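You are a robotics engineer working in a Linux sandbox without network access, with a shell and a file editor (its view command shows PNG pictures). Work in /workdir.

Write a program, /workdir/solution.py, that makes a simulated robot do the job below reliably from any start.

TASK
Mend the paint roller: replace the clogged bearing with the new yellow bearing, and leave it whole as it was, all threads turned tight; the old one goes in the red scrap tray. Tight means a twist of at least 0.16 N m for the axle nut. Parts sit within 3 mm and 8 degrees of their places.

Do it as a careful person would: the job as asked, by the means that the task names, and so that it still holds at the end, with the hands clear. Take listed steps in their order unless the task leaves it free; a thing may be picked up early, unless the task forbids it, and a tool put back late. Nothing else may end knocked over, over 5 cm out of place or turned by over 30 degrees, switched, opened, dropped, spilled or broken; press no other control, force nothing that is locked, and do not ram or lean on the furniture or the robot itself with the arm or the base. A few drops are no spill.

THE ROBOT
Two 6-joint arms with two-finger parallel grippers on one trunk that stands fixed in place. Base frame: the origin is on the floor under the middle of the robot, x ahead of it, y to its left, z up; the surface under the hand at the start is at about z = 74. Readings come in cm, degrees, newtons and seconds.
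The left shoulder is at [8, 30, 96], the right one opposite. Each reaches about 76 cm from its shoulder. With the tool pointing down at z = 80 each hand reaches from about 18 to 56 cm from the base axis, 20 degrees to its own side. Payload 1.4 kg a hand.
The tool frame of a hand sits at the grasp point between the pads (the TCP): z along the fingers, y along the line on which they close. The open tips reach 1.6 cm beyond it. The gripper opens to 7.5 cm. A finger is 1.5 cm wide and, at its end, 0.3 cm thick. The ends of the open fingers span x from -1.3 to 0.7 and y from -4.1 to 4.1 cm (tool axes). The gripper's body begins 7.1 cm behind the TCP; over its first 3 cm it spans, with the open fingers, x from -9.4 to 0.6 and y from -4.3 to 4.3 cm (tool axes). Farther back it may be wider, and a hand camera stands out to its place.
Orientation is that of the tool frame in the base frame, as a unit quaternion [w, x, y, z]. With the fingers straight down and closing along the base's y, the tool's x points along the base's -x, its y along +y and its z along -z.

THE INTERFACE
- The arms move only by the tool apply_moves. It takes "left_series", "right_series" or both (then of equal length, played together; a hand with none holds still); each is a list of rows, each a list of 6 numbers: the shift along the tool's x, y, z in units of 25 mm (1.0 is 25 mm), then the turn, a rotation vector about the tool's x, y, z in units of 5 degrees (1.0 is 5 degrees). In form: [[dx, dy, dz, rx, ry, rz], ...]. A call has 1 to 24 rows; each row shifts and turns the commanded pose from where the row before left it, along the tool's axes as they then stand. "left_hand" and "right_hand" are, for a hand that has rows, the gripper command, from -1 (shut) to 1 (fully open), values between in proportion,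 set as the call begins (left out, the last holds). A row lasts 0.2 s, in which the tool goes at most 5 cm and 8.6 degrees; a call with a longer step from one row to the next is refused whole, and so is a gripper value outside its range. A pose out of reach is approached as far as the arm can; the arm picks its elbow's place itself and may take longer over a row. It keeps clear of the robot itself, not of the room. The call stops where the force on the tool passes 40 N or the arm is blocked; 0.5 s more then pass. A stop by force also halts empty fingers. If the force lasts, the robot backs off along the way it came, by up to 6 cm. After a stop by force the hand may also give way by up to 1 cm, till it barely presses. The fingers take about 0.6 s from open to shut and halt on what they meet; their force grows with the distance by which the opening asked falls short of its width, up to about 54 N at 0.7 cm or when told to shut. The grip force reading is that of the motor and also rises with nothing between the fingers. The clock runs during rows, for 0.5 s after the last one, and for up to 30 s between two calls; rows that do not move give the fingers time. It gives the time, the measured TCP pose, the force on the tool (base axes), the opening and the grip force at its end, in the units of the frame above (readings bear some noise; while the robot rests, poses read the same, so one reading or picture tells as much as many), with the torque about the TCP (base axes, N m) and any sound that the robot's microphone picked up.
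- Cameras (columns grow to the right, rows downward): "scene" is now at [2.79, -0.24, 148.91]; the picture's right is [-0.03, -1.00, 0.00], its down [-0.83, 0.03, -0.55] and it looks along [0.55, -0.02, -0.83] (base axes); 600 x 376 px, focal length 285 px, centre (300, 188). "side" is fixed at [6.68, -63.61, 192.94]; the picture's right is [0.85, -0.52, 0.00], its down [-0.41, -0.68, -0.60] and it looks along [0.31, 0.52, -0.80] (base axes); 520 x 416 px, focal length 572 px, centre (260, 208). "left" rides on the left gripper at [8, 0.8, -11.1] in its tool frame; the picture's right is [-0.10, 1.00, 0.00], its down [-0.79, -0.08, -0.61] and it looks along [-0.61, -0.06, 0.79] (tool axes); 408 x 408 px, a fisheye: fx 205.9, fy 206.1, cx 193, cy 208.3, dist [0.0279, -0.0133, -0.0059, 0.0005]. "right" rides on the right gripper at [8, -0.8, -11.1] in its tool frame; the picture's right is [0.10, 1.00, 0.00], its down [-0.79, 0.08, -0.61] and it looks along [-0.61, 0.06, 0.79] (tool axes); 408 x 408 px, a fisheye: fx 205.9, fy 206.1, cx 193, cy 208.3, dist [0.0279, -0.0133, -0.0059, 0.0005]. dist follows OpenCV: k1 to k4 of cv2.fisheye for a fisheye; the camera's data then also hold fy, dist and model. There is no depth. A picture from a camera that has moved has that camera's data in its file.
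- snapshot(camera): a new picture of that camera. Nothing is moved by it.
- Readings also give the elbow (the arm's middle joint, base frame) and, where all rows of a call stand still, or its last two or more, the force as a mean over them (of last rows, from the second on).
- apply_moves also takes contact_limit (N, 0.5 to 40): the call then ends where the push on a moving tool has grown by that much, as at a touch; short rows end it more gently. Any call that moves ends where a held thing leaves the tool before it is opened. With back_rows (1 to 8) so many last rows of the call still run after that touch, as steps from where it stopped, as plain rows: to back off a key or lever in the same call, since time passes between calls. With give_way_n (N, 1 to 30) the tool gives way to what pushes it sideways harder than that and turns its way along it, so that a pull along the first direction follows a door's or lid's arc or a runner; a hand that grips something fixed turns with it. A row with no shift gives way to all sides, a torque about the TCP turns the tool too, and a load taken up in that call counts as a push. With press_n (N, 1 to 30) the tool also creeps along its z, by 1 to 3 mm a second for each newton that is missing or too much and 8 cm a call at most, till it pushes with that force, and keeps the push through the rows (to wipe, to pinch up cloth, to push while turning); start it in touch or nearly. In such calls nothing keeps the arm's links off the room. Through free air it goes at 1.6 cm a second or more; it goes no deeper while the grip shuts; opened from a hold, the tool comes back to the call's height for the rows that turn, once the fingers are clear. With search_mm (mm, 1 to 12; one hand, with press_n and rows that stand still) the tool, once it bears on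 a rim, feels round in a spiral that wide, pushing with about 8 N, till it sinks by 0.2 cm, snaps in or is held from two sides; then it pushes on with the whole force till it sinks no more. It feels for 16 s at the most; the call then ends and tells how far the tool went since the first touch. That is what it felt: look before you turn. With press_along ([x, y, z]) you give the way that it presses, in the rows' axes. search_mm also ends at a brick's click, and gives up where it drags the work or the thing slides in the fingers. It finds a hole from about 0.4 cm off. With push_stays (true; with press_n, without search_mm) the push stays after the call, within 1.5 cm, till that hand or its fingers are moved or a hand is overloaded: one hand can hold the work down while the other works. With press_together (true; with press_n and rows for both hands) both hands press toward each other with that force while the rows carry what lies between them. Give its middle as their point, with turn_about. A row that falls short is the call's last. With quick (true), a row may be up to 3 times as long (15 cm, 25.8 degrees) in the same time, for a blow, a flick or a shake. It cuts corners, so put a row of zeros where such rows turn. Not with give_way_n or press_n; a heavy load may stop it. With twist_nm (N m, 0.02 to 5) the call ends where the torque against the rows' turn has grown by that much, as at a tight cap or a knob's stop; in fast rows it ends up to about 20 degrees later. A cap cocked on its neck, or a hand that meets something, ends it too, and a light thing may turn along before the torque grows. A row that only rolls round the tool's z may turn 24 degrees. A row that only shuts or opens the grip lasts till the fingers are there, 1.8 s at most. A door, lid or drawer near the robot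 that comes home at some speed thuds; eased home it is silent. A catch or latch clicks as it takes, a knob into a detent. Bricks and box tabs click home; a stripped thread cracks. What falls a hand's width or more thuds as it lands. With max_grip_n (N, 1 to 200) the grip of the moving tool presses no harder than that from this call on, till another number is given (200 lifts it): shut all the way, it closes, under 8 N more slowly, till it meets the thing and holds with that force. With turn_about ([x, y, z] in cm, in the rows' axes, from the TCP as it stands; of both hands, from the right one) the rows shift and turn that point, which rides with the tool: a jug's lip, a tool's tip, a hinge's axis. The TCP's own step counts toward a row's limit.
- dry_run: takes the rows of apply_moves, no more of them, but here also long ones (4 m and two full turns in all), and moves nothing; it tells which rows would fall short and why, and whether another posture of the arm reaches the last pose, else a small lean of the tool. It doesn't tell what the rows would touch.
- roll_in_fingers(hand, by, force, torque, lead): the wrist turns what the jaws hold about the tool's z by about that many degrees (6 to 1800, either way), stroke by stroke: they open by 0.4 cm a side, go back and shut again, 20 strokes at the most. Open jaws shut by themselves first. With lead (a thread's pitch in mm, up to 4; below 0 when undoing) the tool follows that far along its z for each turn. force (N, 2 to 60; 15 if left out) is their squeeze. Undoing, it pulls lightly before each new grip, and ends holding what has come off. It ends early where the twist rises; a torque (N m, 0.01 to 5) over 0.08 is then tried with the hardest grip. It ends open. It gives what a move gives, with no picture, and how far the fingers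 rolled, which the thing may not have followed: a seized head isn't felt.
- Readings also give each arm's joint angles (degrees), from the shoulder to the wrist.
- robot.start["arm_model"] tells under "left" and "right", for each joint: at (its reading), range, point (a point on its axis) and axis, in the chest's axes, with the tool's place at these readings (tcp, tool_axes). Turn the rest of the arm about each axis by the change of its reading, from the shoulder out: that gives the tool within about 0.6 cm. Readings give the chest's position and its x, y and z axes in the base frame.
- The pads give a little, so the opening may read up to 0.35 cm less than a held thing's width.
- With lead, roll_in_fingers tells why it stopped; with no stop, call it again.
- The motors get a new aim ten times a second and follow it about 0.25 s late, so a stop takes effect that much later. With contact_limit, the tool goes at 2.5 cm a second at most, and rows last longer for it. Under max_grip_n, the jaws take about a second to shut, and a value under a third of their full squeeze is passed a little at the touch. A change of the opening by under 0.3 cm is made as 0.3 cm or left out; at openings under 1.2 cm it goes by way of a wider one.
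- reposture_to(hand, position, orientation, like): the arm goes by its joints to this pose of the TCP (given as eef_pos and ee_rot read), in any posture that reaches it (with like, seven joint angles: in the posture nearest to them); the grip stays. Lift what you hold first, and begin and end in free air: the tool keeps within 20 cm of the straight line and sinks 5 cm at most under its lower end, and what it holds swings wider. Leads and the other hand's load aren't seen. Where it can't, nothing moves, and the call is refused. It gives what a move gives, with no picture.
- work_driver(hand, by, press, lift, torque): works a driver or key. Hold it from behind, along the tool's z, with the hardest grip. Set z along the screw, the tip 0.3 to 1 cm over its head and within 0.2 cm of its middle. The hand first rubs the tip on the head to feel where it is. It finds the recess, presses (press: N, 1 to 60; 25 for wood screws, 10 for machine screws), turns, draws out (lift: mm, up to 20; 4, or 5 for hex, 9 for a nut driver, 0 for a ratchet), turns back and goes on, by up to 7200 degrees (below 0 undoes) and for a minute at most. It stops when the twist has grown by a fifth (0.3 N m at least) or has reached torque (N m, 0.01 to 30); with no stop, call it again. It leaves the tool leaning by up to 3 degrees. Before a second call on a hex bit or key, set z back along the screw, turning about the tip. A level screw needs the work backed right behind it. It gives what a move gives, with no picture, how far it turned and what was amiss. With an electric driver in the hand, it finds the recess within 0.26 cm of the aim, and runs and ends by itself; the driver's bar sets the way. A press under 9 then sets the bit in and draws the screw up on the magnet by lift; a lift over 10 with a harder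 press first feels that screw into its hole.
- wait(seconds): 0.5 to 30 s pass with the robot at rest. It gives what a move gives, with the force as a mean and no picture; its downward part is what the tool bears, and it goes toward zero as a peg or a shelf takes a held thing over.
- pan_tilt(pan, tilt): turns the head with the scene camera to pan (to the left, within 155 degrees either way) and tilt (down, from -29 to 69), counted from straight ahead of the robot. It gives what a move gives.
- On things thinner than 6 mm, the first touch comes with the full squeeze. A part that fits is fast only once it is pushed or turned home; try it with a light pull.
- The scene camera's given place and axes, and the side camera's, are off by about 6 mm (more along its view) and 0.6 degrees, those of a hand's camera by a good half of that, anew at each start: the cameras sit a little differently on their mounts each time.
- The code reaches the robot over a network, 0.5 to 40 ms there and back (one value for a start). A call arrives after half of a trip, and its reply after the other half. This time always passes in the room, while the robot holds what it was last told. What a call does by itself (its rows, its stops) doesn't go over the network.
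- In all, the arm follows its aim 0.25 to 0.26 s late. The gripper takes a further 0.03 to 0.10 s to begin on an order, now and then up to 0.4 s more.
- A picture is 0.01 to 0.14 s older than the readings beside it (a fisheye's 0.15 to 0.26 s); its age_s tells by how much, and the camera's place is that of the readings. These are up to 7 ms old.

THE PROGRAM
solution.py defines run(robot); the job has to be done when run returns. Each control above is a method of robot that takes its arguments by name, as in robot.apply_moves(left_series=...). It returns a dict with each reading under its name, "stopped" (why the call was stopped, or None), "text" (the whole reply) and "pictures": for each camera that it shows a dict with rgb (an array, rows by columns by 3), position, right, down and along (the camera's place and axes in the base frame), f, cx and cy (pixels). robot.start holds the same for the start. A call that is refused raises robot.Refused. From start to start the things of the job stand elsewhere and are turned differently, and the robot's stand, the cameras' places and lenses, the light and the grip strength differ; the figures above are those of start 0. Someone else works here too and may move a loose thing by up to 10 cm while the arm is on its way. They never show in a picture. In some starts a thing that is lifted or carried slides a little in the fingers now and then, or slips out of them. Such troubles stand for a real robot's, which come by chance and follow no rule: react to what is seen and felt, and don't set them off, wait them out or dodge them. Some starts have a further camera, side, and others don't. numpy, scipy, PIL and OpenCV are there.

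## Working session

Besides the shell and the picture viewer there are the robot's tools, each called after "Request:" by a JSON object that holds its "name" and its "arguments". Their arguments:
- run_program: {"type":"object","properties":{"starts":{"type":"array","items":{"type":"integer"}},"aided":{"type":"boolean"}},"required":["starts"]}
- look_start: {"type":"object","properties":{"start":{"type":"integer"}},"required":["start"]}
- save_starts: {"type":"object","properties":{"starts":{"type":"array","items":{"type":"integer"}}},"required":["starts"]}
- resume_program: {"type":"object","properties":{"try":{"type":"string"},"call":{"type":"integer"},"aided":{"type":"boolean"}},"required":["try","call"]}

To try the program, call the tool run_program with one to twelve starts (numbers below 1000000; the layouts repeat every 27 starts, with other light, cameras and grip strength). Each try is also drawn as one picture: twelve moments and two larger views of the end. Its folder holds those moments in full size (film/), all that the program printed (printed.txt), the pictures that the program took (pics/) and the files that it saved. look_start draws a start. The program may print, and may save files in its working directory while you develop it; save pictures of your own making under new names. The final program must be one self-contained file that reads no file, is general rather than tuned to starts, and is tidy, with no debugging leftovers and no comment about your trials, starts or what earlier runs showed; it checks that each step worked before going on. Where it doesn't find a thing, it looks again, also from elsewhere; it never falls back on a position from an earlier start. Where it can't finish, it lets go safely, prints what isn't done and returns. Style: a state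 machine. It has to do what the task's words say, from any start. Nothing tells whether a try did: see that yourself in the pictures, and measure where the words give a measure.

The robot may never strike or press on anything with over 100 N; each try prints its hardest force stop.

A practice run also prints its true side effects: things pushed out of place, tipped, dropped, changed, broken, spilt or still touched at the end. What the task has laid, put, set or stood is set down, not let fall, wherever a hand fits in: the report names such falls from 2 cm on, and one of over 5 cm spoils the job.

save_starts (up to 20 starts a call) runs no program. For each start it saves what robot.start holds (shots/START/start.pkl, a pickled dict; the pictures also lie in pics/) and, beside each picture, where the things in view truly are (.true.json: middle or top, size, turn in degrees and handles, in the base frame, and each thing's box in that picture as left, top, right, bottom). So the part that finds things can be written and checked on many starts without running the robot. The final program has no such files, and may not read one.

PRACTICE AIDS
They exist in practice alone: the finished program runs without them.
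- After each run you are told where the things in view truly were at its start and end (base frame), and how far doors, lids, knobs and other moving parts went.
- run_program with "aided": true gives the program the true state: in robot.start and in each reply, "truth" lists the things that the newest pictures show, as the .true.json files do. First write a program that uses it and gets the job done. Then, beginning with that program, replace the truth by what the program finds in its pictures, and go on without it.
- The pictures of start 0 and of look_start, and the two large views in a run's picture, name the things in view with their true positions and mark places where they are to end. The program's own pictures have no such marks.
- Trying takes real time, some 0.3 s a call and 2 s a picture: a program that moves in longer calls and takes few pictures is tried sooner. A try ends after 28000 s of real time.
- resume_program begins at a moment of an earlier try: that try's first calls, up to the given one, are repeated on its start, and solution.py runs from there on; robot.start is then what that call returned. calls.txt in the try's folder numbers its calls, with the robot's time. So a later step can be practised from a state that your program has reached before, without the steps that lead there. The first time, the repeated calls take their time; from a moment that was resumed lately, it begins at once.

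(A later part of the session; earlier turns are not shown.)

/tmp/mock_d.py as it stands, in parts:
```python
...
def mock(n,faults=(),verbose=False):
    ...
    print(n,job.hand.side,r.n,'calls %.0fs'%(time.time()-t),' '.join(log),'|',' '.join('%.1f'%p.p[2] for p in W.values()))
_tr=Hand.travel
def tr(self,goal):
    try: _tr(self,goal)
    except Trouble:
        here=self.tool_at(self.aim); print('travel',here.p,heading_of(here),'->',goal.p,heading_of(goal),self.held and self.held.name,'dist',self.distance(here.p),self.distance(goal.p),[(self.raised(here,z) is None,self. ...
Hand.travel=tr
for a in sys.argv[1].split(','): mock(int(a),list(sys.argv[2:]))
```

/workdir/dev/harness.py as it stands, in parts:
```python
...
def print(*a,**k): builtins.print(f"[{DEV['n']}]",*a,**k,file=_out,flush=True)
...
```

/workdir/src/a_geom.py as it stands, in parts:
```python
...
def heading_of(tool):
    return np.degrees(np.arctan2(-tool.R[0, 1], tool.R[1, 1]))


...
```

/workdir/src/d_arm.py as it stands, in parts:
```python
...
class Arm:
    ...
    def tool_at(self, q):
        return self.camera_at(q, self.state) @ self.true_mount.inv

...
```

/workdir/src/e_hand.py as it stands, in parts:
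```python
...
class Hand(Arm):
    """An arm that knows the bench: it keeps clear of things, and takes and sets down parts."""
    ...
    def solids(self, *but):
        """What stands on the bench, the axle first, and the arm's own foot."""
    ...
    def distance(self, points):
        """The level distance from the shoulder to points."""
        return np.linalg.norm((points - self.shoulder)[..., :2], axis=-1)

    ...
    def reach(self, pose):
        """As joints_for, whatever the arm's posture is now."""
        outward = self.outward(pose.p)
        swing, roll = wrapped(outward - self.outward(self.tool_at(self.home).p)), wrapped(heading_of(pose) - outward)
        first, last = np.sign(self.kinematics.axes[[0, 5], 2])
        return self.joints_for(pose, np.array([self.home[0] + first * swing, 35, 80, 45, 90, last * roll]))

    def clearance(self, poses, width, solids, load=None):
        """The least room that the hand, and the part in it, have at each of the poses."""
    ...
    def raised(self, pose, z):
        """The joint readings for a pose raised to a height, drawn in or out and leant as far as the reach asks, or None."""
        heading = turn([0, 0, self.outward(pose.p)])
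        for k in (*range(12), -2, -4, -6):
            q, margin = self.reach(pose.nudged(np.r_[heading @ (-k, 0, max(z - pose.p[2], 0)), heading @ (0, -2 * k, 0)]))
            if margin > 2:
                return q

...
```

```bash
cd /workdir && python3 - <<'E'
s=open('dev/mock.py').read()
s=s.replace("for a in sys.argv[1]","""_tr=Hand.travel
def tr(self,goal):
    try: _tr(self,goal)
    except Trouble:
        here=self.tool_at(self.aim); print('travel',here.p,heading_of(here),'->',goal.p,heading_of(goal),self.held and self.held.name,'dist',self.distance(here.p),self.distance(goal.p),[(self.raised(here,z) is None,self.raised(goal,z) is None) for z in range(3,37,6)],self.clearance([here,goal],self.width,self.solids(self.held),self.held)); print(''.join(traceback.format_stack()[-4:-1])); raise
Hand.travel=tr
for a in sys.argv[1]""")
open('/tmp/mock_d.py','w').write(s)
E
python3 /tmp/mock_d.py 12 | cut -c1-260; (for f in drop1 drop2 drop3 drop4 drop5; do python3 dev/mock.py 0 $f; done > /tmp/ma.txt 2>&1 & for f in drop6 drop7 drop8 drop9 "move_new move_sle move_end move_nut move_clo"; do python3 dev/mock.py 0 $f; done > /tmp/mb.txt 2>&1; wait); cat /tmp/ma.txt /tmp/mb.txt | grep -v "^Done" | uniq | cut -c1-150
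```

```text
travel [ -4.9  -11.06   4.45] 125.34243806240916 -> [-0.05 -0.14 18.39] 72.53018666265108 None dist 29.87072366381765 41.710368718373594 [(False, False), (False, False), (False, False), (False, False), (False, False), (False, False)] [1.69 2.64]
  File "/tmp/mock_d.py", line 74, in g
    return f(*a,**k)
  File "<string>", line 268, in approach
  File "<string>", line 256, in hover_over

Trouble: the right hand finds no free way.
Done: the roller is whole with its new bearing, the nut is tight, and the clogged bearing is in the tray.
12 right 476 calls 19s r:nut>-5,-11 r:end>13,-14 r:sle>15,-23 r:clo>4,-14 r:clo>8,-52 | 0.4 3.0 3.5 12.9 14.0
Trouble: the left arm was stopped: held thing left.
0 left 487 calls 17s l:nut>5,-14 l:end>-3,-13 l:sle>11,-9 l:clo>-4,-26 r:clo>8,-52 | 0.4 3.0 3.5 12.9 14.0
Trouble: the left arm was stopped: held thing left.
0 left 482 calls 16s l:nut>5,-14 l:end>-3,-13 l:sle>11,-9 l:clo>-4,-26 r:clo>8,-52 | 0.4 3.0 3.5 12.9 14.0
Trouble: the left arm was stopped: held thing left.
0 left 484 calls 17s l:nut>5,-14 l:end>-3,-13 l:sle>11,-9 l:clo>-4,-26 r:clo>8,-52 | 0.4 3.0 3.5 12.9 14.0
Trouble: the left arm was stopped: held thing left.
Trouble: the left hand finds no free way.
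0 left 484 calls 19s l:nut>5,-14 l:end>-3,-13 l:sle>11,-9 l:clo>-4,-26 r:clo>8,-52 | 0.4 3.0 3.5 12.9 14.0
Trouble: the left arm was stopped: held thing left.
0 left 485 calls 18s l:nut>5,-14 l:end>-3,-13 l:sle>11,-9 l:clo>-4,-26 r:clo>8,-52 | 0.4 3.0 3.5 12.9 14.0
Trouble: the left arm was stopped: held thing left.
0 left 489 calls 17s l:nut>5,-14 l:end>-3,-13 l:sle>11,-9 l:clo>-4,-26 r:clo>8,-52 | 0.4 3.0 3.5 12.9 14.0
Trouble: the left arm was stopped: held thing left.
0 left 485 calls 16s l:nut>5,-14 l:end>-3,-13 l:sle>11,-9 l:clo>-4,-26 r:clo>8,-52 | 0.4 3.0 3.5 12.9 14.0
Trouble: the left arm was stopped: held thing left.
0 left 486 calls 17s l:nut>5,-14 l:end>-3,-13 l:sle>11,-9 l:clo>-4,-26 r:clo>8,-52 | 0.4 3.0 3.5 12.9 14.0
Trouble: the right arm was stopped: held thing left.
0 left 489 calls 19s l:nut>5,-14 l:end>-3,-13 l:sle>11,-9 l:clo>-4,-26 r:clo>8,-52 | 0.4 3.0 3.5 12.9 14.0
Trouble: the new bearing is not where it was.
Trouble: the sleeve is not where it was.
Trouble: the end bearing is not where it was.
Trouble: the nut is not where it was.
Trouble: the clogged bearing is not where it was.
0 left 566 calls 30s l:nut>5,-14 l:end>-3,-13 l:sle>11,-9 l:clo>-4,-26 l:new>3,-21 l:sle>11,-9 l:nut>5,-14 r:clo>8,-52 | 0.4 3.0 3.5 12.9 14.0
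```

```bash
cd /workdir && python3 - <<'E'
s=open('/tmp/mock_d.py').read()
s=s.replace("print(''.join(traceback.format_stack()[-4:-1])); raise","""print('aim',self.aim.round(),'end',self.reach(goal)[0].round()); [print(z,self.raised(here,z).round(),self.tool_at(self.raised(here,z)).p,self.clearance([self.tool_at(self.raised(here,z))],self.width,self.solids()),self.tool_at(self.raised(goal,z)).p) for z in (6,12,18,24,30) if self.raised(goal,z) is not None]; raise""")
open('/tmp/mock_d.py','w').write(s)
E
python3 /tmp/mock_d.py 12 | cut -c1-200 | head -8;  python3 /tmp/mock_d.py 0 drop4 | cut -c1-200 | head -9
```

```text
travel [ -4.9  -11.06   4.45] 125.34243806240916 -> [-0.05 -0.14 18.39] 72.53018666265108 None dist 29.87072366381765 41.710368718373594 [(False, False), (False, False), (False, False), (False, False)
aim [ 32.  20. 125.  27.  83. -48.] end [28. 34. 71. 66. 90. -0.]
6 [ 32.  18. 124.  31.  83. -48.] [ -4.9  -11.06   6.  ] [1.69] [-0.05 -0.14 18.39]
12 [ 32.  11. 118.  45.  83. -48.] [ -4.9  -11.06  12.  ] [2.86] [-0.05 -0.14 18.39]
18 [ 32.   7. 108.  58.  83. -48.] [ -4.9  -11.06  18.  ] [5.1] [-0.05 -0.14 18.39]
24 [ 32.   6.  95.  72.  83. -48.] [ -4.9  -11.06  24.  ] [8.02] [-0.05 -0.14 24.  ]
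30 [ 32.   4.  84.  84.  83. -48.] [ -5.16 -12.03  30.  ] [13.09] [-0.95 -3.01 30.  ]
Trouble: the right hand finds no free way.
Trouble: the left arm was stopped: held thing left.
travel [-0.19 -0.23  9.77] -120.74018545415656 -> [-4.97 -9.4  21.25] -27.13776747548845 None dist 37.531760237376126 36.0 [(False, False), (False, False), (False, False), (False, False), (False, Fals
aim [ 23.  26. 107.  45. 102. -98.] end [27. 15. 91. 59. 90.  0.]
6 [ 23.  26. 107.  45. 102. -98.] [-0.19 -0.23  9.77] [-0.06] [-4.97 -9.4  21.25]
12 [ 23.  24. 105.  50. 102. -98.] [-0.19 -0.23 12.  ] [-0.06] [-4.97 -9.4  21.25]
18 [ 23.  20.  96.  63. 102. -98.] [-0.19 -0.23 18.  ] [1.13] [-4.97 -9.4  21.25]
24 [ 23.  18.  84.  76. 102. -98.] [-0.19 -0.23 24.  ] [7.13] [-4.97 -9.4  24.  ]
30 [ 24.  12.  79.  84. 103. -97.] [-2.15  0.16 30.  ] [13.11] [-4.97 -9.4  30.  ]
Trouble: the left hand finds no free way.
```

```bash
cd /workdir && python3 - <<'E'
s=open('/tmp/mock_d.py').read()
a=s.index("print('aim'"); b=s.index("; raise",a)
s=s[:a]+"""Q=np.linspace(self.raised(here,24),self.raised(goal,24),9); print([self.tool_at(q).p for q in Q[::4]]); print(self.clearance([self.tool_at(q) for q in Q],self.width,self.solids())); Q=np.linspace(self.aim,self.raised(here,24),9); print([self.tool_at(q).p for q in Q[::2]]); print(self.clearance([self.tool_at(q) for q in Q],self.width,self.solids()))"""+s[b:]
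open('/tmp/mock_d.py','w').write(s)
E
python3 /tmp/mock_d.py 12 | cut -c1-250 | sed -n 2,5p
```

```text
[array([ -4.9 , -11.06,  24.  ]), array([-2.53, -5.5 , 24.85]), array([-0.05, -0.14, 24.  ])]
[8.02 7.46 7.65 7.81 7.86 7.8  7.63 7.36 7.  ]
[array([ -4.9 , -11.06,   4.45]), array([-4.6 , -9.76,  8.93]), array([-4.49, -9.28, 13.79]), array([-4.59, -9.7 , 18.88]), array([ -4.9 , -11.06,  24.  ])]
[1.69 1.07 0.96 1.5  2.38 3.42 4.62 5.84 8.02]
```

```bash
cd /workdir && ls && wc -l src/*.py && cat dev/build.sh && cat src/a_geom.py
```

```text
__pycache__
dev
frozen
old
pics
runs
shots
solution.py
src
start0
tmp
  290 src/a_geom.py
  141 src/b_board.py
  183 src/c_parts.py
  280 src/d_arm.py
  373 src/e_hand.py
  460 src/f_job.py
 1727 total
#!/bin/bash
cd /workdir; cat src/*.py dev/harness.py "$@" > solution.py; python3 -m py_compile solution.py
from contextlib import suppress

import cv2
import numpy as np
from scipy.ndimage import map_coordinates
from scipy.spatial.transform import Rotation

UP = np.array([0.0, 0.0, 1.0])
FINGERS_DOWN = np.diag([-1.0, 1.0, -1.0])
REAL_JOINTS = [0, 1, 3, 4, 5, 6]


# ---------------------------------------------------------------- geometry

def unit(v):
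    v = np.asarray(v, float)
    return v / np.maximum(np.linalg.norm(v, axis=-1, keepdims=True), 1e-12)


def turn(vector):
    """The matrix of a rotation vector in degrees."""
    return cv2.Rodrigues(np.radians(np.asarray(vector, float)))[0]


def turn_of(matrix):
    """The rotation vector, in degrees, of a matrix."""
    return np.degrees(Rotation.from_matrix(matrix).as_rotvec())


def angle_between(a, b):
    return float(np.degrees(np.arccos(np.clip(unit(a) @ unit(b), -1, 1))))


class Pose:
    """A place p and axes R; `a @ b` chains two poses, `a(points)` maps points."""

    def __init__(self, p=(0, 0, 0), R=np.eye(3)):
        self.p, self.R = np.array(p, float), np.array(R, float)

    def __matmul__(self, other):
        return Pose(self(other.p), self.R @ other.R)

    def __call__(self, points):
        return np.asarray(points, float) @ self.R.T + self.p

    @property
    def inv(self):
        return Pose(-self.R.T @ self.p, self.R.T)

    def shifted(self, by):
        return Pose(self.p + by, self.R)

    def nudged(self, step):
        """Shifted by step[:3] and turned about its own place by step[3:], in the outer axes."""
        return Pose(self.p + step[:3], turn(step[3:]) @ self.R)

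    def step_to(self, other):
        return np.r_[other.p - self.p, turn_of(other.R @ self.R.T)]


def upright(x, y, z, heading=0.0):
    return Pose((x, y, z), turn([0, 0, heading]))


def tool_axes(heading, lean=0.0):
    """Fingers down, the camera behind them as seen along `heading`; `lean` points them ahead."""
    return turn([0, 0, heading]) @ turn([0, -lean, 0]) @ FINGERS_DOWN


def wrapped(angle):
    return (angle + 180) % 360 - 180


def heading_of(tool):
    return np.degrees(np.arctan2(-tool.R[0, 1], tool.R[1, 1]))


def derivative(function, size, step=1e-2):
    """The Jacobian at zero of a function of `size` numbers, along a new last axis."""
    base = function(np.zeros(size))
    return np.stack([(function(e * step) - base) / step for e in np.eye(size)], -1)


class Cylinder:
    """A solid about the z axis of a pose."""

    def __init__(self, pose, radius, low, high):
        self.pose, self.radius, self.low, self.high = pose, radius, low, high

    def distance(self, points):
        x, y, z = self.pose.inv(points).T
        return np.maximum(np.hypot(x, y) - self.radius, np.maximum(self.low - z, z - self.high))

    def hides(self, points, eye, depth=1.0):
        """Which lines of sight meet it, up to `depth` times the way to their points."""
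        eye = self.pose.inv(eye)
        way = self.pose.inv(points) - eye
        ends = np.sort((np.array([self.low + 0.01, self.high - 0.01]) - eye[2]) / (way[:, 2:] + 1e-9), axis=1)
        first, last = np.maximum(ends[:, 0], 0), np.minimum(ends[:, 1], depth)
        nearest = np.clip(-(way[:, :2] @ eye[:2]) / ((way[:, :2] ** 2).sum(1) + 1e-9), first, last)
        return (first < last) & (np.linalg.norm(eye[:2] + way[:, :2] * nearest[:, None], axis=1) < self.radius - 0.01)


class Box:
    """A solid between two corners, along the axes of a pose."""

    def __init__(self, pose, low, high):
        self.pose, self.corners = pose, np.array([low, high], float)

    def distance(self, points):
        points = self.pose.inv(points)
        return np.maximum(self.corners[0] - points, points - self.corners[1]).max(1)

    def hides(self, points, eye, depth=1.0):
        eye = self.pose.inv(eye)
        ends = np.sort((self.corners - eye)[:, None] / (self.pose.inv(points) - eye + 1e-9), axis=0)
        return np.maximum(ends[0].max(1), 0) < np.minimum(ends[1].min(1), depth)


class Kinematics:
    def __init__(self, start, side):
        model = start["arm_model"][side]
        chest = Pose(start["chest position"], np.array(start["chest axes"]).T)
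        self.home = np.array(model["at"])[REAL_JOINTS]
        self.limits = np.array(model["range"])[REAL_JOINTS]
        self.points = chest(np.array(model["point"])[REAL_JOINTS])
        self.axes = unit(np.array(model["axis"])[REAL_JOINTS] @ chest.R.T)
        self.tool = chest @ Pose(model["tcp"], Rotation.from_matrix(np.array(model["tool_axes"]).T).as_matrix())

    def chain(self, q):
        """The tool's pose, and each joint's place and axis."""
        link, points, axes = Pose(), [], []
        for point, axis, angle in zip(self.points, self.axes, q - self.home):
            points.append(link(point))
            axes.append(link.R @ axis)
            R = turn(axis * angle)
            link = link @ Pose(point - R @ point, R)
        return link @ self.tool, np.array(points), np.array(axes)

    def pose(self, q):
        return self.chain(q)[0]

    def solve(self, goal, seed):
        """The joint angles nearest to `seed` for a pose, and whether they get there."""
        q = np.array(seed, float)
        for _ in range(40):
            pose, points, axes = self.chain(q)
            error = pose.step_to(goal)
            if np.abs(error).max() < 2e-3:
                return q, True
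            J = np.vstack([np.radians(np.cross(axes, pose.p - points)).T, axes.T])
            step = np.linalg.solve(J.T @ J + 1e-4 * np.eye(6), J.T @ error)
            q += step * min(1.0, 20 / np.abs(step).max())
            q[2] = max(q[2], 5.0)
        return q, False

    def margin(self, q):
        """Degrees left to the nearest joint limit or to a stretched elbow."""
        return min((q - self.limits[:, 0]).min(), (self.limits[:, 1] - q).min(), (q[2] - 20) / 2)


# ---------------------------------------------------------------- pictures

class View:
    """A picture with its lens and its camera's pose."""

    def __init__(self, picture):
        self.rgb = np.asarray(picture["rgb"], np.float32)
        axes = np.array([picture["right"], picture["down"], picture["along"]]).T
        self.pose = Pose(picture["position"], Rotation.from_matrix(axes).as_matrix())
        self.focal = np.array([picture["f"], picture.get("fy", picture["f"])])
        self.centre = np.array([picture["cx"], picture["cy"]]) - 0.5
        self.fisheye = picture["dist"] if picture.get("model") == "fisheye" else None
        self.free = np.ones(self.rgb.shape[:2], bool)
        self.tints = None

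    def bend(self, angle):
        k, a = self.fisheye, angle * angle
        return 1 + a * (k[0] + a * (k[1] + a * (k[2] + a * k[3])))

    def project(self, points, pose=None):
        pose = pose or self.pose
        X = (np.asarray(points, float) - pose.p) @ pose.R
        if self.fisheye is None:
            return X[..., :2] / np.maximum(X[..., 2:], 1e-3) * self.focal + self.centre
        r = np.hypot(X[..., 0], X[..., 1]) + 1e-12
        angle = np.minimum(np.arctan2(r, X[..., 2]), 1.5)
        return X[..., :2] * (angle * self.bend(angle) / r)[..., None] * self.focal + self.centre

    def rays(self, pixels):
        m = (np.asarray(pixels, float) - self.centre) / self.focal
        if self.fisheye is None:
            return unit(np.concatenate([m, np.ones_like(m[..., :1])], -1)) @ self.pose.R.T
        bent = np.linalg.norm(m, axis=-1, keepdims=True) + 1e-12
        angle = bent
        for _ in range(6):
            angle = bent / self.bend(angle)
        return np.concatenate([m * np.sin(angle) / bent, np.cos(angle)], -1) @ self.pose.R.T

    def on_level(self, pixels, z):
        rays = self.rays(pixels)
        return self.pose.p + rays * (z - self.pose.p[2]) / np.minimum(rays[..., 2:], -1e-3)

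    def look_up(self, image, pixels, outside=0):
        i = np.round(pixels).astype(int)
        h, w = image.shape[:2]
        inside = (i[..., 0] >= 0) & (i[..., 0] < w) & (i[..., 1] >= 0) & (i[..., 1] < h)
        values = image[np.clip(i[..., 1], 0, h - 1), np.clip(i[..., 0], 0, w - 1)]
        values[~inside] = outside
        return values

    def sees(self, points, solids, pose=None):
        pose = pose or self.pose
        seen = self.look_up(self.free, self.project(points, pose), False)
        for solid in solids:
            seen &= ~solid.hides(points, pose.p, 0.965)
        return seen

    def normals(self, points, tangents, outward, pose=None):
        """The unit directions in the picture that cross edges outward."""
        pixels = self.project(points, pose)
        along = self.project(points + 0.01 * tangents, pose) - pixels
        normals = unit(np.c_[along[:, 1], -along[:, 0]])
        side = ((self.project(points + 0.01 * outward, pose) - pixels) * normals).sum(1)
        return normals * np.where(side < 0, -1, 1)[:, None]


def blur(image, sigma):
    return cv2.GaussianBlur(np.asarray(image, np.float32), (0, 0), sigma)


def sample(image, pixels):
    return map_coordinates(image, [pixels[..., 1], pixels[..., 0]], order=1, mode="nearest")


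def line_points(a, b, count):
    a, b = np.array(a, float), np.array(b, float)
    return a + (b - a) * ((np.arange(count) + 0.5) / count)[:, None]


def steepest_drop(image, pixels, normals, reach, least):
    """How far along each normal the image falls most steeply, and where there is such an edge.

    In an image with several channels, the fall is from the colour inside to the colour outside.
    """
    t = np.arange(-reach - 1, reach + 1.01, 0.25)
    line = pixels[:, None] + normals[:, None] * t[None, :, None]
    beside = np.c_[-normals[:, 1], normals[:, 0]][:, None]
    profile = np.stack([sum(sample(channel, line + beside * k) for k in (-1, 0, 1)) / 3
                        for channel in np.moveaxis(np.atleast_3d(image), 2, 0)], -1)
    way = unit(profile[:, 0] - profile[:, -1]) if image.ndim == 3 else np.ones((len(pixels), 1))
    drop = np.einsum("ptc,pc->pt", profile[:, :-6] - profile[:, 6:], way)
    k = np.clip(drop.argmax(1), 1, drop.shape[1] - 2)
    a, b, c = (drop[np.arange(len(k)), k + d] for d in (-1, 0, 1))
    peak = np.clip(0.5 * (a - c) / np.minimum(a - 2 * b + c, -1e-6), -1, 1)
    return t[3:-3][k] + 0.25 * peak, (b >= a) & (b >= c) & (b > least)


def fit_outline(view, outline, spread, inside, edges, least, weight, stages=((4, 1.5), (3, 0.8), (2, 0.4), (2, 0.3))):
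    """Fits a model's outline to a picture, from a guess with the covariance `spread`.

    outline(step) gives what is in sight after a step from the guess: a function from steps to its pixels, and the
    normals. A random search on the image `inside`, high within the outline, comes first; then the `edges` refine it.
    Returns the step, the information on it, and the share of the outline that lies on an edge.
    """
    size = len(spread)
    prior, step = np.linalg.inv(spread), np.zeros(size)
    pixels_at, normals = outline(step)
    if len(normals) < 20:
        return step, np.zeros((size, size)), 0.0
    if inside is not None:
        pixels, J, random = pixels_at(step)[::2], derivative(pixels_at, size)[::2], np.random.default_rng(0)
        for width, margin in ((1.3, 3), (0.4, 2), (0.15, 1.5)):
            trials = step + random.multivariate_normal(np.zeros(size), spread * width ** 2, 2000)
            moved, across = pixels + np.einsum("pij,tj->tpi", J, trials), margin * normals[::2]
            contrast = (view.look_up(inside, moved - across) - view.look_up(inside, moved + across)).mean(1)
            step = trials[(contrast - 0.004 * np.einsum("ti,ij,tj->t", trials, prior, trials)).argmax()]
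    for reach, scale in stages:
        pixels_at, normals = outline(step)
        if len(normals) < 20:
            return step, np.zeros((size, size)), 0.0
        offsets, found = steepest_drop(edges, pixels_at(step), normals, reach, least)
        A = np.einsum("pi,pij->pj", normals, derivative(lambda d: pixels_at(step + d), size))[found]
        more, b = np.zeros(size), offsets[found]
        for _ in range(8):
            w = weight / (1 + ((b - A @ more) / scale) ** 2)
            information = A.T @ (A * w[:, None])
            more = np.linalg.solve(information + prior, A.T @ (w * b) - prior @ step)
        step = step + more
    return step, information, (np.abs(b - A @ more) < 0.75).sum() / max(len(normals), 30)
```

```bash
cd /workdir && cat src/e_hand.py
```

```text
# ---------------------------------------------------------------- a hand at the bench

def hand_balls(width):
    """Centres in the tool frame, and radii, of balls that cover the gripper, the wrist and the camera."""
    balls = []
    for z in np.arange(1.4, -6.3, -0.95):
        back, thick = min(0.0, 1.03 * z - 1.4), 0.3 * (2.2 - z)
        for x in np.linspace(0.7 - thick / 2, back + thick / 2, int(2 + (0.7 - back) / (thick + 0.5))):
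            balls += [(x, side * (width + thick) / 2, z, thick / 2 + 0.15) for side in (-1, 1)]
    balls += [(x, y, -8.6, 1.7) for x in np.linspace(-8, -0.9, 4) for y in np.linspace(-3, 3, 5)]
    balls += [(-4.4, 0, z, 3.6) for z in (-12, -15, -18, -21, -24)] + [(-8.4, 0, -16.6, 4)]
    balls += [(x, 0, -13.2, 1.5) for x in (1, 3, 5)] + [(8.4, 0, -12.2, 3.0)]
    balls = np.array(balls)
    return balls[:, :3], balls[:, 3]


class Bench:
    """What stands where; `stack` lists the parts on the axle from below."""

    def __init__(self):
        self.parts = self.clogged, self.new, self.sleeve, self.end_bearing, self.nut = roller_parts()
        self.stack = [self.clogged, self.sleeve, self.end_bearing, self.nut]
        self.mended = [self.new, self.sleeve, self.end_bearing, self.nut]
        for part in self.stack:
            part.pose = upright(0, 0, part.seat)
        self.tray, self.in_tray = None, False


class Hand(Arm):
    """An arm that knows the bench: it keeps clear of things, and takes and sets down parts."""
    ROW_WEIGHTS = np.array([1.0, 1.0, 0.7, 0.45, 0.4, 0.4])     # bounds on the tool's way, in cm for a joint's degree

    def __init__(self, link, side, bench):
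        super().__init__(link, side)
        self.bench, self.held, self.grip = bench, None, None
        self.calibrated, self.resting = False, None

    def solids(self, *but):
        """What stands on the bench, the axle first, and the arm's own foot."""
        solids = frame_solids(self.plate) + self.body(self.board)[:2]
        for part in self.bench.parts:
            if part.pose and part not in but:
                solids += part.solids()
        if self.bench.tray and self.bench.tray not in but:
            solids += tray_walls(self.bench.tray)
        return solids

    def floor(self, points, margin=0.0):
        """The height of the table, the board or the base plate under points, or within a margin of them."""
        on_board, on_plate = inset(BOARD, points) > -margin, inset(PLATE, self.plate.inv(points)) > -margin
        return np.where(on_plate, PLATE_TOP, np.where(on_board, 0.0, TABLE_TOP))

    # -- planning

    def distance(self, points):
        """The level distance from the shoulder to points."""
        return np.linalg.norm((points - self.shoulder)[..., :2], axis=-1)

    def outward(self, point):
        """The heading from the shoulder to a point."""
        x, y, _ = point - self.shoulder
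        return np.degrees(np.arctan2(y, x))

    def reach(self, pose):
        """As joints_for, whatever the arm's posture is now."""
        outward = self.outward(pose.p)
        swing, roll = wrapped(outward - self.outward(self.tool_at(self.home).p)), wrapped(heading_of(pose) - outward)
        first, last = np.sign(self.kinematics.axes[[0, 5], 2])
        return self.joints_for(pose, np.array([self.home[0] + first * swing, 35, 80, 45, 90, last * roll]))

    def clearance(self, poses, width, solids, load=None):
        """The least room that the hand, and the part in it, have at each of the poses."""
        centres, radii = hand_balls(width)
        if load is not None:
            disc = np.vstack([circle(14) * (load.radius - 0.5), circle(6) * (load.radius - 0.5) / 2, np.zeros(3)])
            rims = np.vstack([disc + z * UP for z in np.linspace(0.5, load.height - 0.5, int(load.height) + 1)])
            centres, radii = np.vstack([centres, self.grip(rims)]), np.r_[radii, np.full(len(rims), 0.6)]
        points = np.vstack([pose(centres) for pose in poses])
        limits = [BOARD[1] - points[:, 0], 4 * (points[:, 2] - self.floor(points, 0.5))]
        room = np.min([solid.distance(points) for solid in solids] + limits, axis=0)
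        return (room.reshape(len(poses), -1) - radii).min(1)

    def best_lean(self, part, leans):
        """The first lean, of those given, with which the hand gets well at a part, and its score."""
        scores = [min(self.plan_grasp(part, lean)[1], 0.85) for lean in leans]
        return leans[np.argmax(scores)], max(scores)

    def span(self, grip):
        """How far from its shoulder the hand gets well at a part on the board with that grip."""
        near, far, way = 30.0, 64.0, unit(-self.shoulder[:2])
        while far - near > 0.5:
            middle = (near + far) / 2
            place = np.r_[self.shoulder[:2] + middle * way, 2.5]
            fine = any(self.reach(upright(*place, self.outward(place) + roll) @ grip.inv)[1] > 8 for roll in (0, 105, -105))
            near, far = (middle, far) if fine else (near, middle)
        return near

    def best_heading(self, place, grip, rise, width, solids):
        """The heading at which a part with that grip is best reached at a place and above it, and a score (usable from 0)."""
        best = (None, -9.0)
        for roll in range(-110, 111, 10):
            heading = self.outward(place) + roll
            tool = upright(*place, heading) @ grip.inv
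            margin = self.reach(tool.shifted(rise * UP))[1]
            if margin > 2:
                margin = min(margin, self.reach(tool)[1])
                room = self.clearance([tool.shifted(z * UP) for z in np.linspace(0, rise, 4)], width, solids).min()
                score = min((margin - 2) / 13, (room - 0.5) / 2, 1.0) * (1 - abs(roll) / 1000)
                if score > best[1]:
                    best = (heading, score)
        return best

    def raised(self, pose, z):
        """The joint readings for a pose raised to a height, drawn in or out and leant as far as the reach asks, or None."""
        heading = turn([0, 0, self.outward(pose.p)])
        for k in (*range(12), -2, -4, -6):
            q, margin = self.reach(pose.nudged(np.r_[heading @ (-k, 0, max(z - pose.p[2], 0)), heading @ (0, -2 * k, 0)]))
            if margin > 2:
                return q

    def travel(self, goal):
        """Goes to a pose through free air, as low as is safe."""
        here, (end, margin) = self.tool_at(self.aim), self.reach(goal)
        if margin < 0:
            raise Trouble(f"a pose is out of the {self.side} arm's reach")
        solids, best, way = self.solids(self.held), -0.8, None
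        for z in range(0, 37, 3):
            path, corners = [self.aim], (self.raised(here, z), self.raised(goal, z), end) if z else (end,)
            if any(q is None for q in corners):
                break
            for q in corners:
                path += list(np.linspace(path[-1], q, int(abs(q - path[-1]) @ self.ROW_WEIGHTS / 3) + 2)[1:])
            fine = np.vstack([np.linspace(a, b, 2, endpoint=False) for a, b in zip(path, path[1:])] + [end])
            room = self.clearance([self.tool_at(q) for q in fine], self.width, solids, self.held)
            gone = np.r_[0, np.cumsum(abs(np.diff(fine, axis=0)) @ self.ROW_WEIGHTS)]
            needed = np.minimum(np.minimum(room[0] + gone / 12, room[-1] + (gone[-1] - gone) / 12) - 0.25, 2.0)
            if (room - needed).min() > best + 0.1:
                best, way = (room - needed).min(), path
            if best > 0:
                break
        if way is None:
            raise Trouble(f"the {self.side} hand finds no free way")
        self.follow(way[1:])
        self.learn_trail(way[-1] - way[max(-3, -len(way))])

    def stand_by(self):
        """Lifts the hand from where it starts, and swings it out to its own side."""
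        if self.resting is not None:
            return self.park()
        self.move(self.pose.shifted([-2, 0, 9]))
        way = self.kinematics.points[0, 1] * self.kinematics.axes[0, 2]
        out = np.sign(self.kinematics.points[0, 1]) * self.outward(self.pose.p)
        self.resting = self.aim + np.eye(6)[0] * np.sign(way) * max(35 - out, 0)
        self.follow(np.linspace(self.aim, self.resting, 9)[1:])

    def park(self):
        if abs(self.aim - self.resting).max() > 1:
            self.travel(self.tool_at(self.resting))

    def overlook(self, point, roll=0.0, lean=15.0):
        """Takes a picture from above a point, or from as near to that as the arm gets."""
        outward = turn([0, 0, self.outward(point)])
        beyond = max(self.distance(point) - 38, 0)
        place = np.r_[point[:2], AXLE_TOP + 6] - outward @ (beyond + 2, 0, 0)
        self.travel(Pose(place, outward @ turn([0, -lean, 0]) @ tool_axes(roll)))
        return self.look()

    def calibrate(self, point):
        """Learns from views of the board how the hand and its camera truly lie."""
        for _ in range(3):
            self.forget()
            self.set_opening(7.5)
            views = [self.overlook(point)]
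            if self.calibrate_mount():
                self.forget()
                views += [self.overlook(point, roll) for roll in (0, 50, -50, 0)]
                self.calibrated = min(view.agreement for view in views[-2:]) > 0.55
                if self.calibrated:
                    return
            point = point - 6 * unit(point - (9, -26, 0))
        raise Trouble(f"the {self.side} hand's camera does not make out the board")

    # -- seeing parts

    def look(self):
        if self.held:
            self.held.pose = self.pose @ self.grip
        return self.take_view(self.solids())

    def measure(self, part, view, spread=0.3):
        """Finds a standing part near where it was, or near the axle if it is on it; tells whether it is there."""
        guess = part.pose
        if part in self.bench.stack:
            guess, spread = upright(*self.plate.p[:2], guess.p[2]), 0.13
        pose, agreement, colour = part.fit(view, guess, (spread, spread, 0.04, 0.3, 0.3), self.solids(part))
        found = agreement > 0.45 and colour > 0.35
        part.pose = upright(*pose.p[:2], guess.p[2]) if found else guess
        return found

    def spot(self, part, view):
        """Looks for a lost part all over a picture; returns the best pose, if there is one."""
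        solids, best, found = self.solids(part), 0.6, None
        for place in part.likely_places(view, solids):
            guess = upright(*place[:2], self.floor(place))
            pose, agreement, colour = part.fit(view, guess, (0.5, 0.5, 0.04, 0.3, 0.3), solids)
            if min(agreement, colour) > best:
                best, found = min(agreement, colour), upright(*pose.p[:2], guess.p[2])
        return found

    def held_pose(self):
        """Looks where the held part is, and how it lies in the fingers, in which it may have slid."""
        view, part = self.look(), self.held
        if not self.grips(part):
            raise Trouble(f"the {part.name} has slipped out of the fingers")
        guess, solids, sway = view.tool @ self.grip, self.solids(part), 1.0 if part.wall else 0.3
        pose, agreement, colour = part.fit(view, guess, (0.1, 0.04, 0.05, sway, 0.7), solids, part.pinch)
        if agreement < 0.65 or np.linalg.norm(pose.p - guess.p) > 0.15:
            slid = part.fit(view, guess, (0.3, 0.05, 0.3, 2 * sway, 4.0), solids, part.pinch)
            if slid[1] > agreement + 0.12:
                pose, agreement, colour = slid
        if agreement > 0.45 and colour > 0.35:
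            self.grip = view.tool.inv @ pose
        part.pose = view.tool @ self.grip
        return part.pose

    # -- taking and setting down

    def rise_for(self, part):
        """How far the hand has to rise from its grasp till the fingertips are above the part, and above the axle."""
        top = AXLE_TOP - part.pose.p[2] if part in self.bench.stack else part.height
        return max(top, part.height) - part.pinch + 2.0

    def plan_axle(self, part, grip):
        """As best_heading, for the way between a part's seat and above the axle."""
        beside = self.solids(part, *self.bench.stack)[1:]
        return self.best_heading(np.r_[self.plate.p[:2], part.seat], grip, ABOVE_AXLE - part.seat, part.opening, beside)

    def plan_grasp(self, part, lean=None):
        if part in self.bench.stack:
            return self.plan_axle(part, part.grip(lean))
        return self.best_heading(part.pose.p, part.grip(lean), self.rise_for(part), part.opening, self.solids(part))

    def plan_release(self, part, place, grip):
        return self.best_heading(place, grip, 2.5, part.opening, self.solids(part))

    def hover_over(self, part, lean=None):
        """Brings the open fingers above a part, wherever it has got to; returns the heading."""
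        for _ in range(5):
            heading, score = self.plan_grasp(part, lean)
            if score < 0:
                raise Trouble(f"the {self.side} hand cannot get at the {part.name}")
            expected = part.pose.p
            self.set_opening(part.opening)
            self.travel(upright(*expected + self.rise_for(part) * UP, heading) @ part.grip(lean).inv)
            if not self.measure(part, self.look()) and part not in self.bench.stack:
                break
            if np.linalg.norm(part.pose.p - expected) < 1.0:
                return heading
        raise Trouble(f"the {part.name} is not where it was")

    def approach(self, part, lean=None, higher=0.0):
        """Brings the open fingers round a part; tells whether they got down that far."""
        def grasp(above=0.0):
            return upright(*part.pose.p + (higher + above) * UP, heading) @ part.grip(lean).inv

        heading, ready = self.hover_over(part, lean), 1.6 if part.wall else 0.7
        self.move(grasp(self.rise_for(part)), speed=0.4, rest=0)
        self.move(grasp(ready), speed=0.8)
        if not self.measure(part, self.look(), 0.15) and part not in self.bench.stack:
            raise Trouble(f"the {part.name} is not between the fingers")
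        if part.wall:
            self.settle(grasp(ready), 0.08, 0.3)
        self.move(grasp(0.1), speed=0.2)
        return self.settle(grasp(), 0.12, 0.08, tries=8)[2] > -0.3

    def grips(self, part):
        return self.opening == 0 and abs(self.width - part.width) < 0.4

    def shut(self, force):
        """Shuts the fingers; a part that shifts between them may stop that early."""
        with suppress(Stopped):
            self.set_opening(0, max_grip_n=force)
        self.play([], 1, **{f"{self.side}_hand": -1.0})

    def hold(self, part):
        """Notes how a standing part lies in the fingers that have shut on it."""
        view, sway = self.look(), 2.0 if part.wall else 0.3
        part.pose = upright(*part.pose.p, heading_of(view.tool))
        pose = part.fit(view, part.pose, (0.13, 0.13, 0.04, sway, sway), self.solids(part), part.height / 2)[0]
        self.held, self.grip = part, view.tool.inv @ pose

    def take(self, part, lean=None, higher=0.0):
        """Grasps a part; where the fingers meet something wider or narrower, they try higher or lower."""
        for _ in range(4):
            if self.approach(part, lean, higher):
                self.shut(20)
                if not self.grips(part):
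                    higher += 0.2 * np.sign(self.width - part.width)
                else:
                    self.hold(part)
                    ahead, _, above = (self.grip.inv @ part.grip(lean))((0, 0, part.pinch)) - (part.pinch + higher) * UP
                    if abs(ahead) < 0.5 and abs(above) < 0.4:
                        return
            self.let_go(part, part.pose)
        raise Trouble(f"the fingers get no good hold of the {part.name}")

    def carry(self, pose, speed=0.6):
        self.move(pose @ self.grip.inv, speed=speed)

    def align(self, pose, within=0.06, looks=4):
        """Brings the held part to a pose by sight."""
        for _ in range(looks):
            self.settle(pose, 0.8 * within, 0.1 + within / 2, self.grip)
            error = self.held_pose().step_to(pose)
            if np.hypot(*error[:2]) < within and abs(error[2]) < 0.15 + within and np.hypot(*error[3:5]) < 1.0 + 4 * within:
                break

    def tap(self, pose, depth):
        """Lowers the held part from just above a pose to below it; returns the height that it gets to.

        Only the shoulder moves, so that the other joints keep the aim by their friction.
        """
        q = self.joints_for(pose @ self.grip.inv)[0]
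        down = np.eye(6)[1] / (pose.p[2] - (self.tool_at(q + np.eye(6)[1]) @ self.grip).p[2])
        above = self.tool_at(q - 0.3 * down) @ self.grip
        self.carry(above.shifted(0.1 * UP), 0.3)
        self.align(above, 0.06, 3)
        q = self.read_joints()
        way = (self.pose @ self.grip).p[2] - pose.p[2] + depth
        self.follow([q + d * down for d in np.linspace(0, way, 7)[1:]])
        felt = (self.pose @ self.grip).p[2]
        return max(felt, self.held_pose().p[2])

    def let_go(self, part, place):
        """Opens where the part stands, and rises clear of it."""
        tool = self.pose
        part.pose, self.held = upright(*place.p), None
        self.set_opening(part.opening)
        self.move(tool.shifted(self.rise_for(part) * UP), speed=0.8)

    def pick_up(self, part, lean=None):
        self.take(part, lean)
        self.carry(upright(*part.pose.p + 2.5 * UP, heading_of(self.pose)))
        self.held_pose()

    def bring_over(self, place):
        """Carries the held part to just above a place; returns its pose on that place."""
        heading, score = self.plan_release(self.held, place, self.grip)
        if score < 0:
            raise Trouble(f"the {self.side} hand cannot set the {self.held.name} down there")
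        self.travel(upright(*place + 2.5 * UP, heading) @ self.grip.inv)
        return upright(*place, heading)

    def set_down(self, place, within=0.4):
        """Stands the held part on a place."""
        part, goal = self.held, self.bring_over(place)
        self.held_pose()
        self.carry(goal.shifted(0.7 * UP))
        self.settle(goal.shifted(0.6 * UP), within, 0.3, self.grip)
        self.carry(goal.shifted(-0.25 * UP), 0.25)
        self.let_go(part, upright(*self.held_pose().p[:2], place[2]))
        if not self.measure(part, self.look()):
            raise Trouble(f"the {part.name} does not stand where it was set down")

    def lower_and_open(self):
        """The last resort: lowers a held part where it is, till it touches something, and lets go."""
        if self.held:
            pose = self.pose @ self.grip
            with suppress(Stopped):
                self.move(self.pose.shifted((self.floor(pose.p) - pose.p[2]) * UP), speed=0.4, contact_limit=6)
            self.let_go(self.held, self.pose @ self.grip)
```

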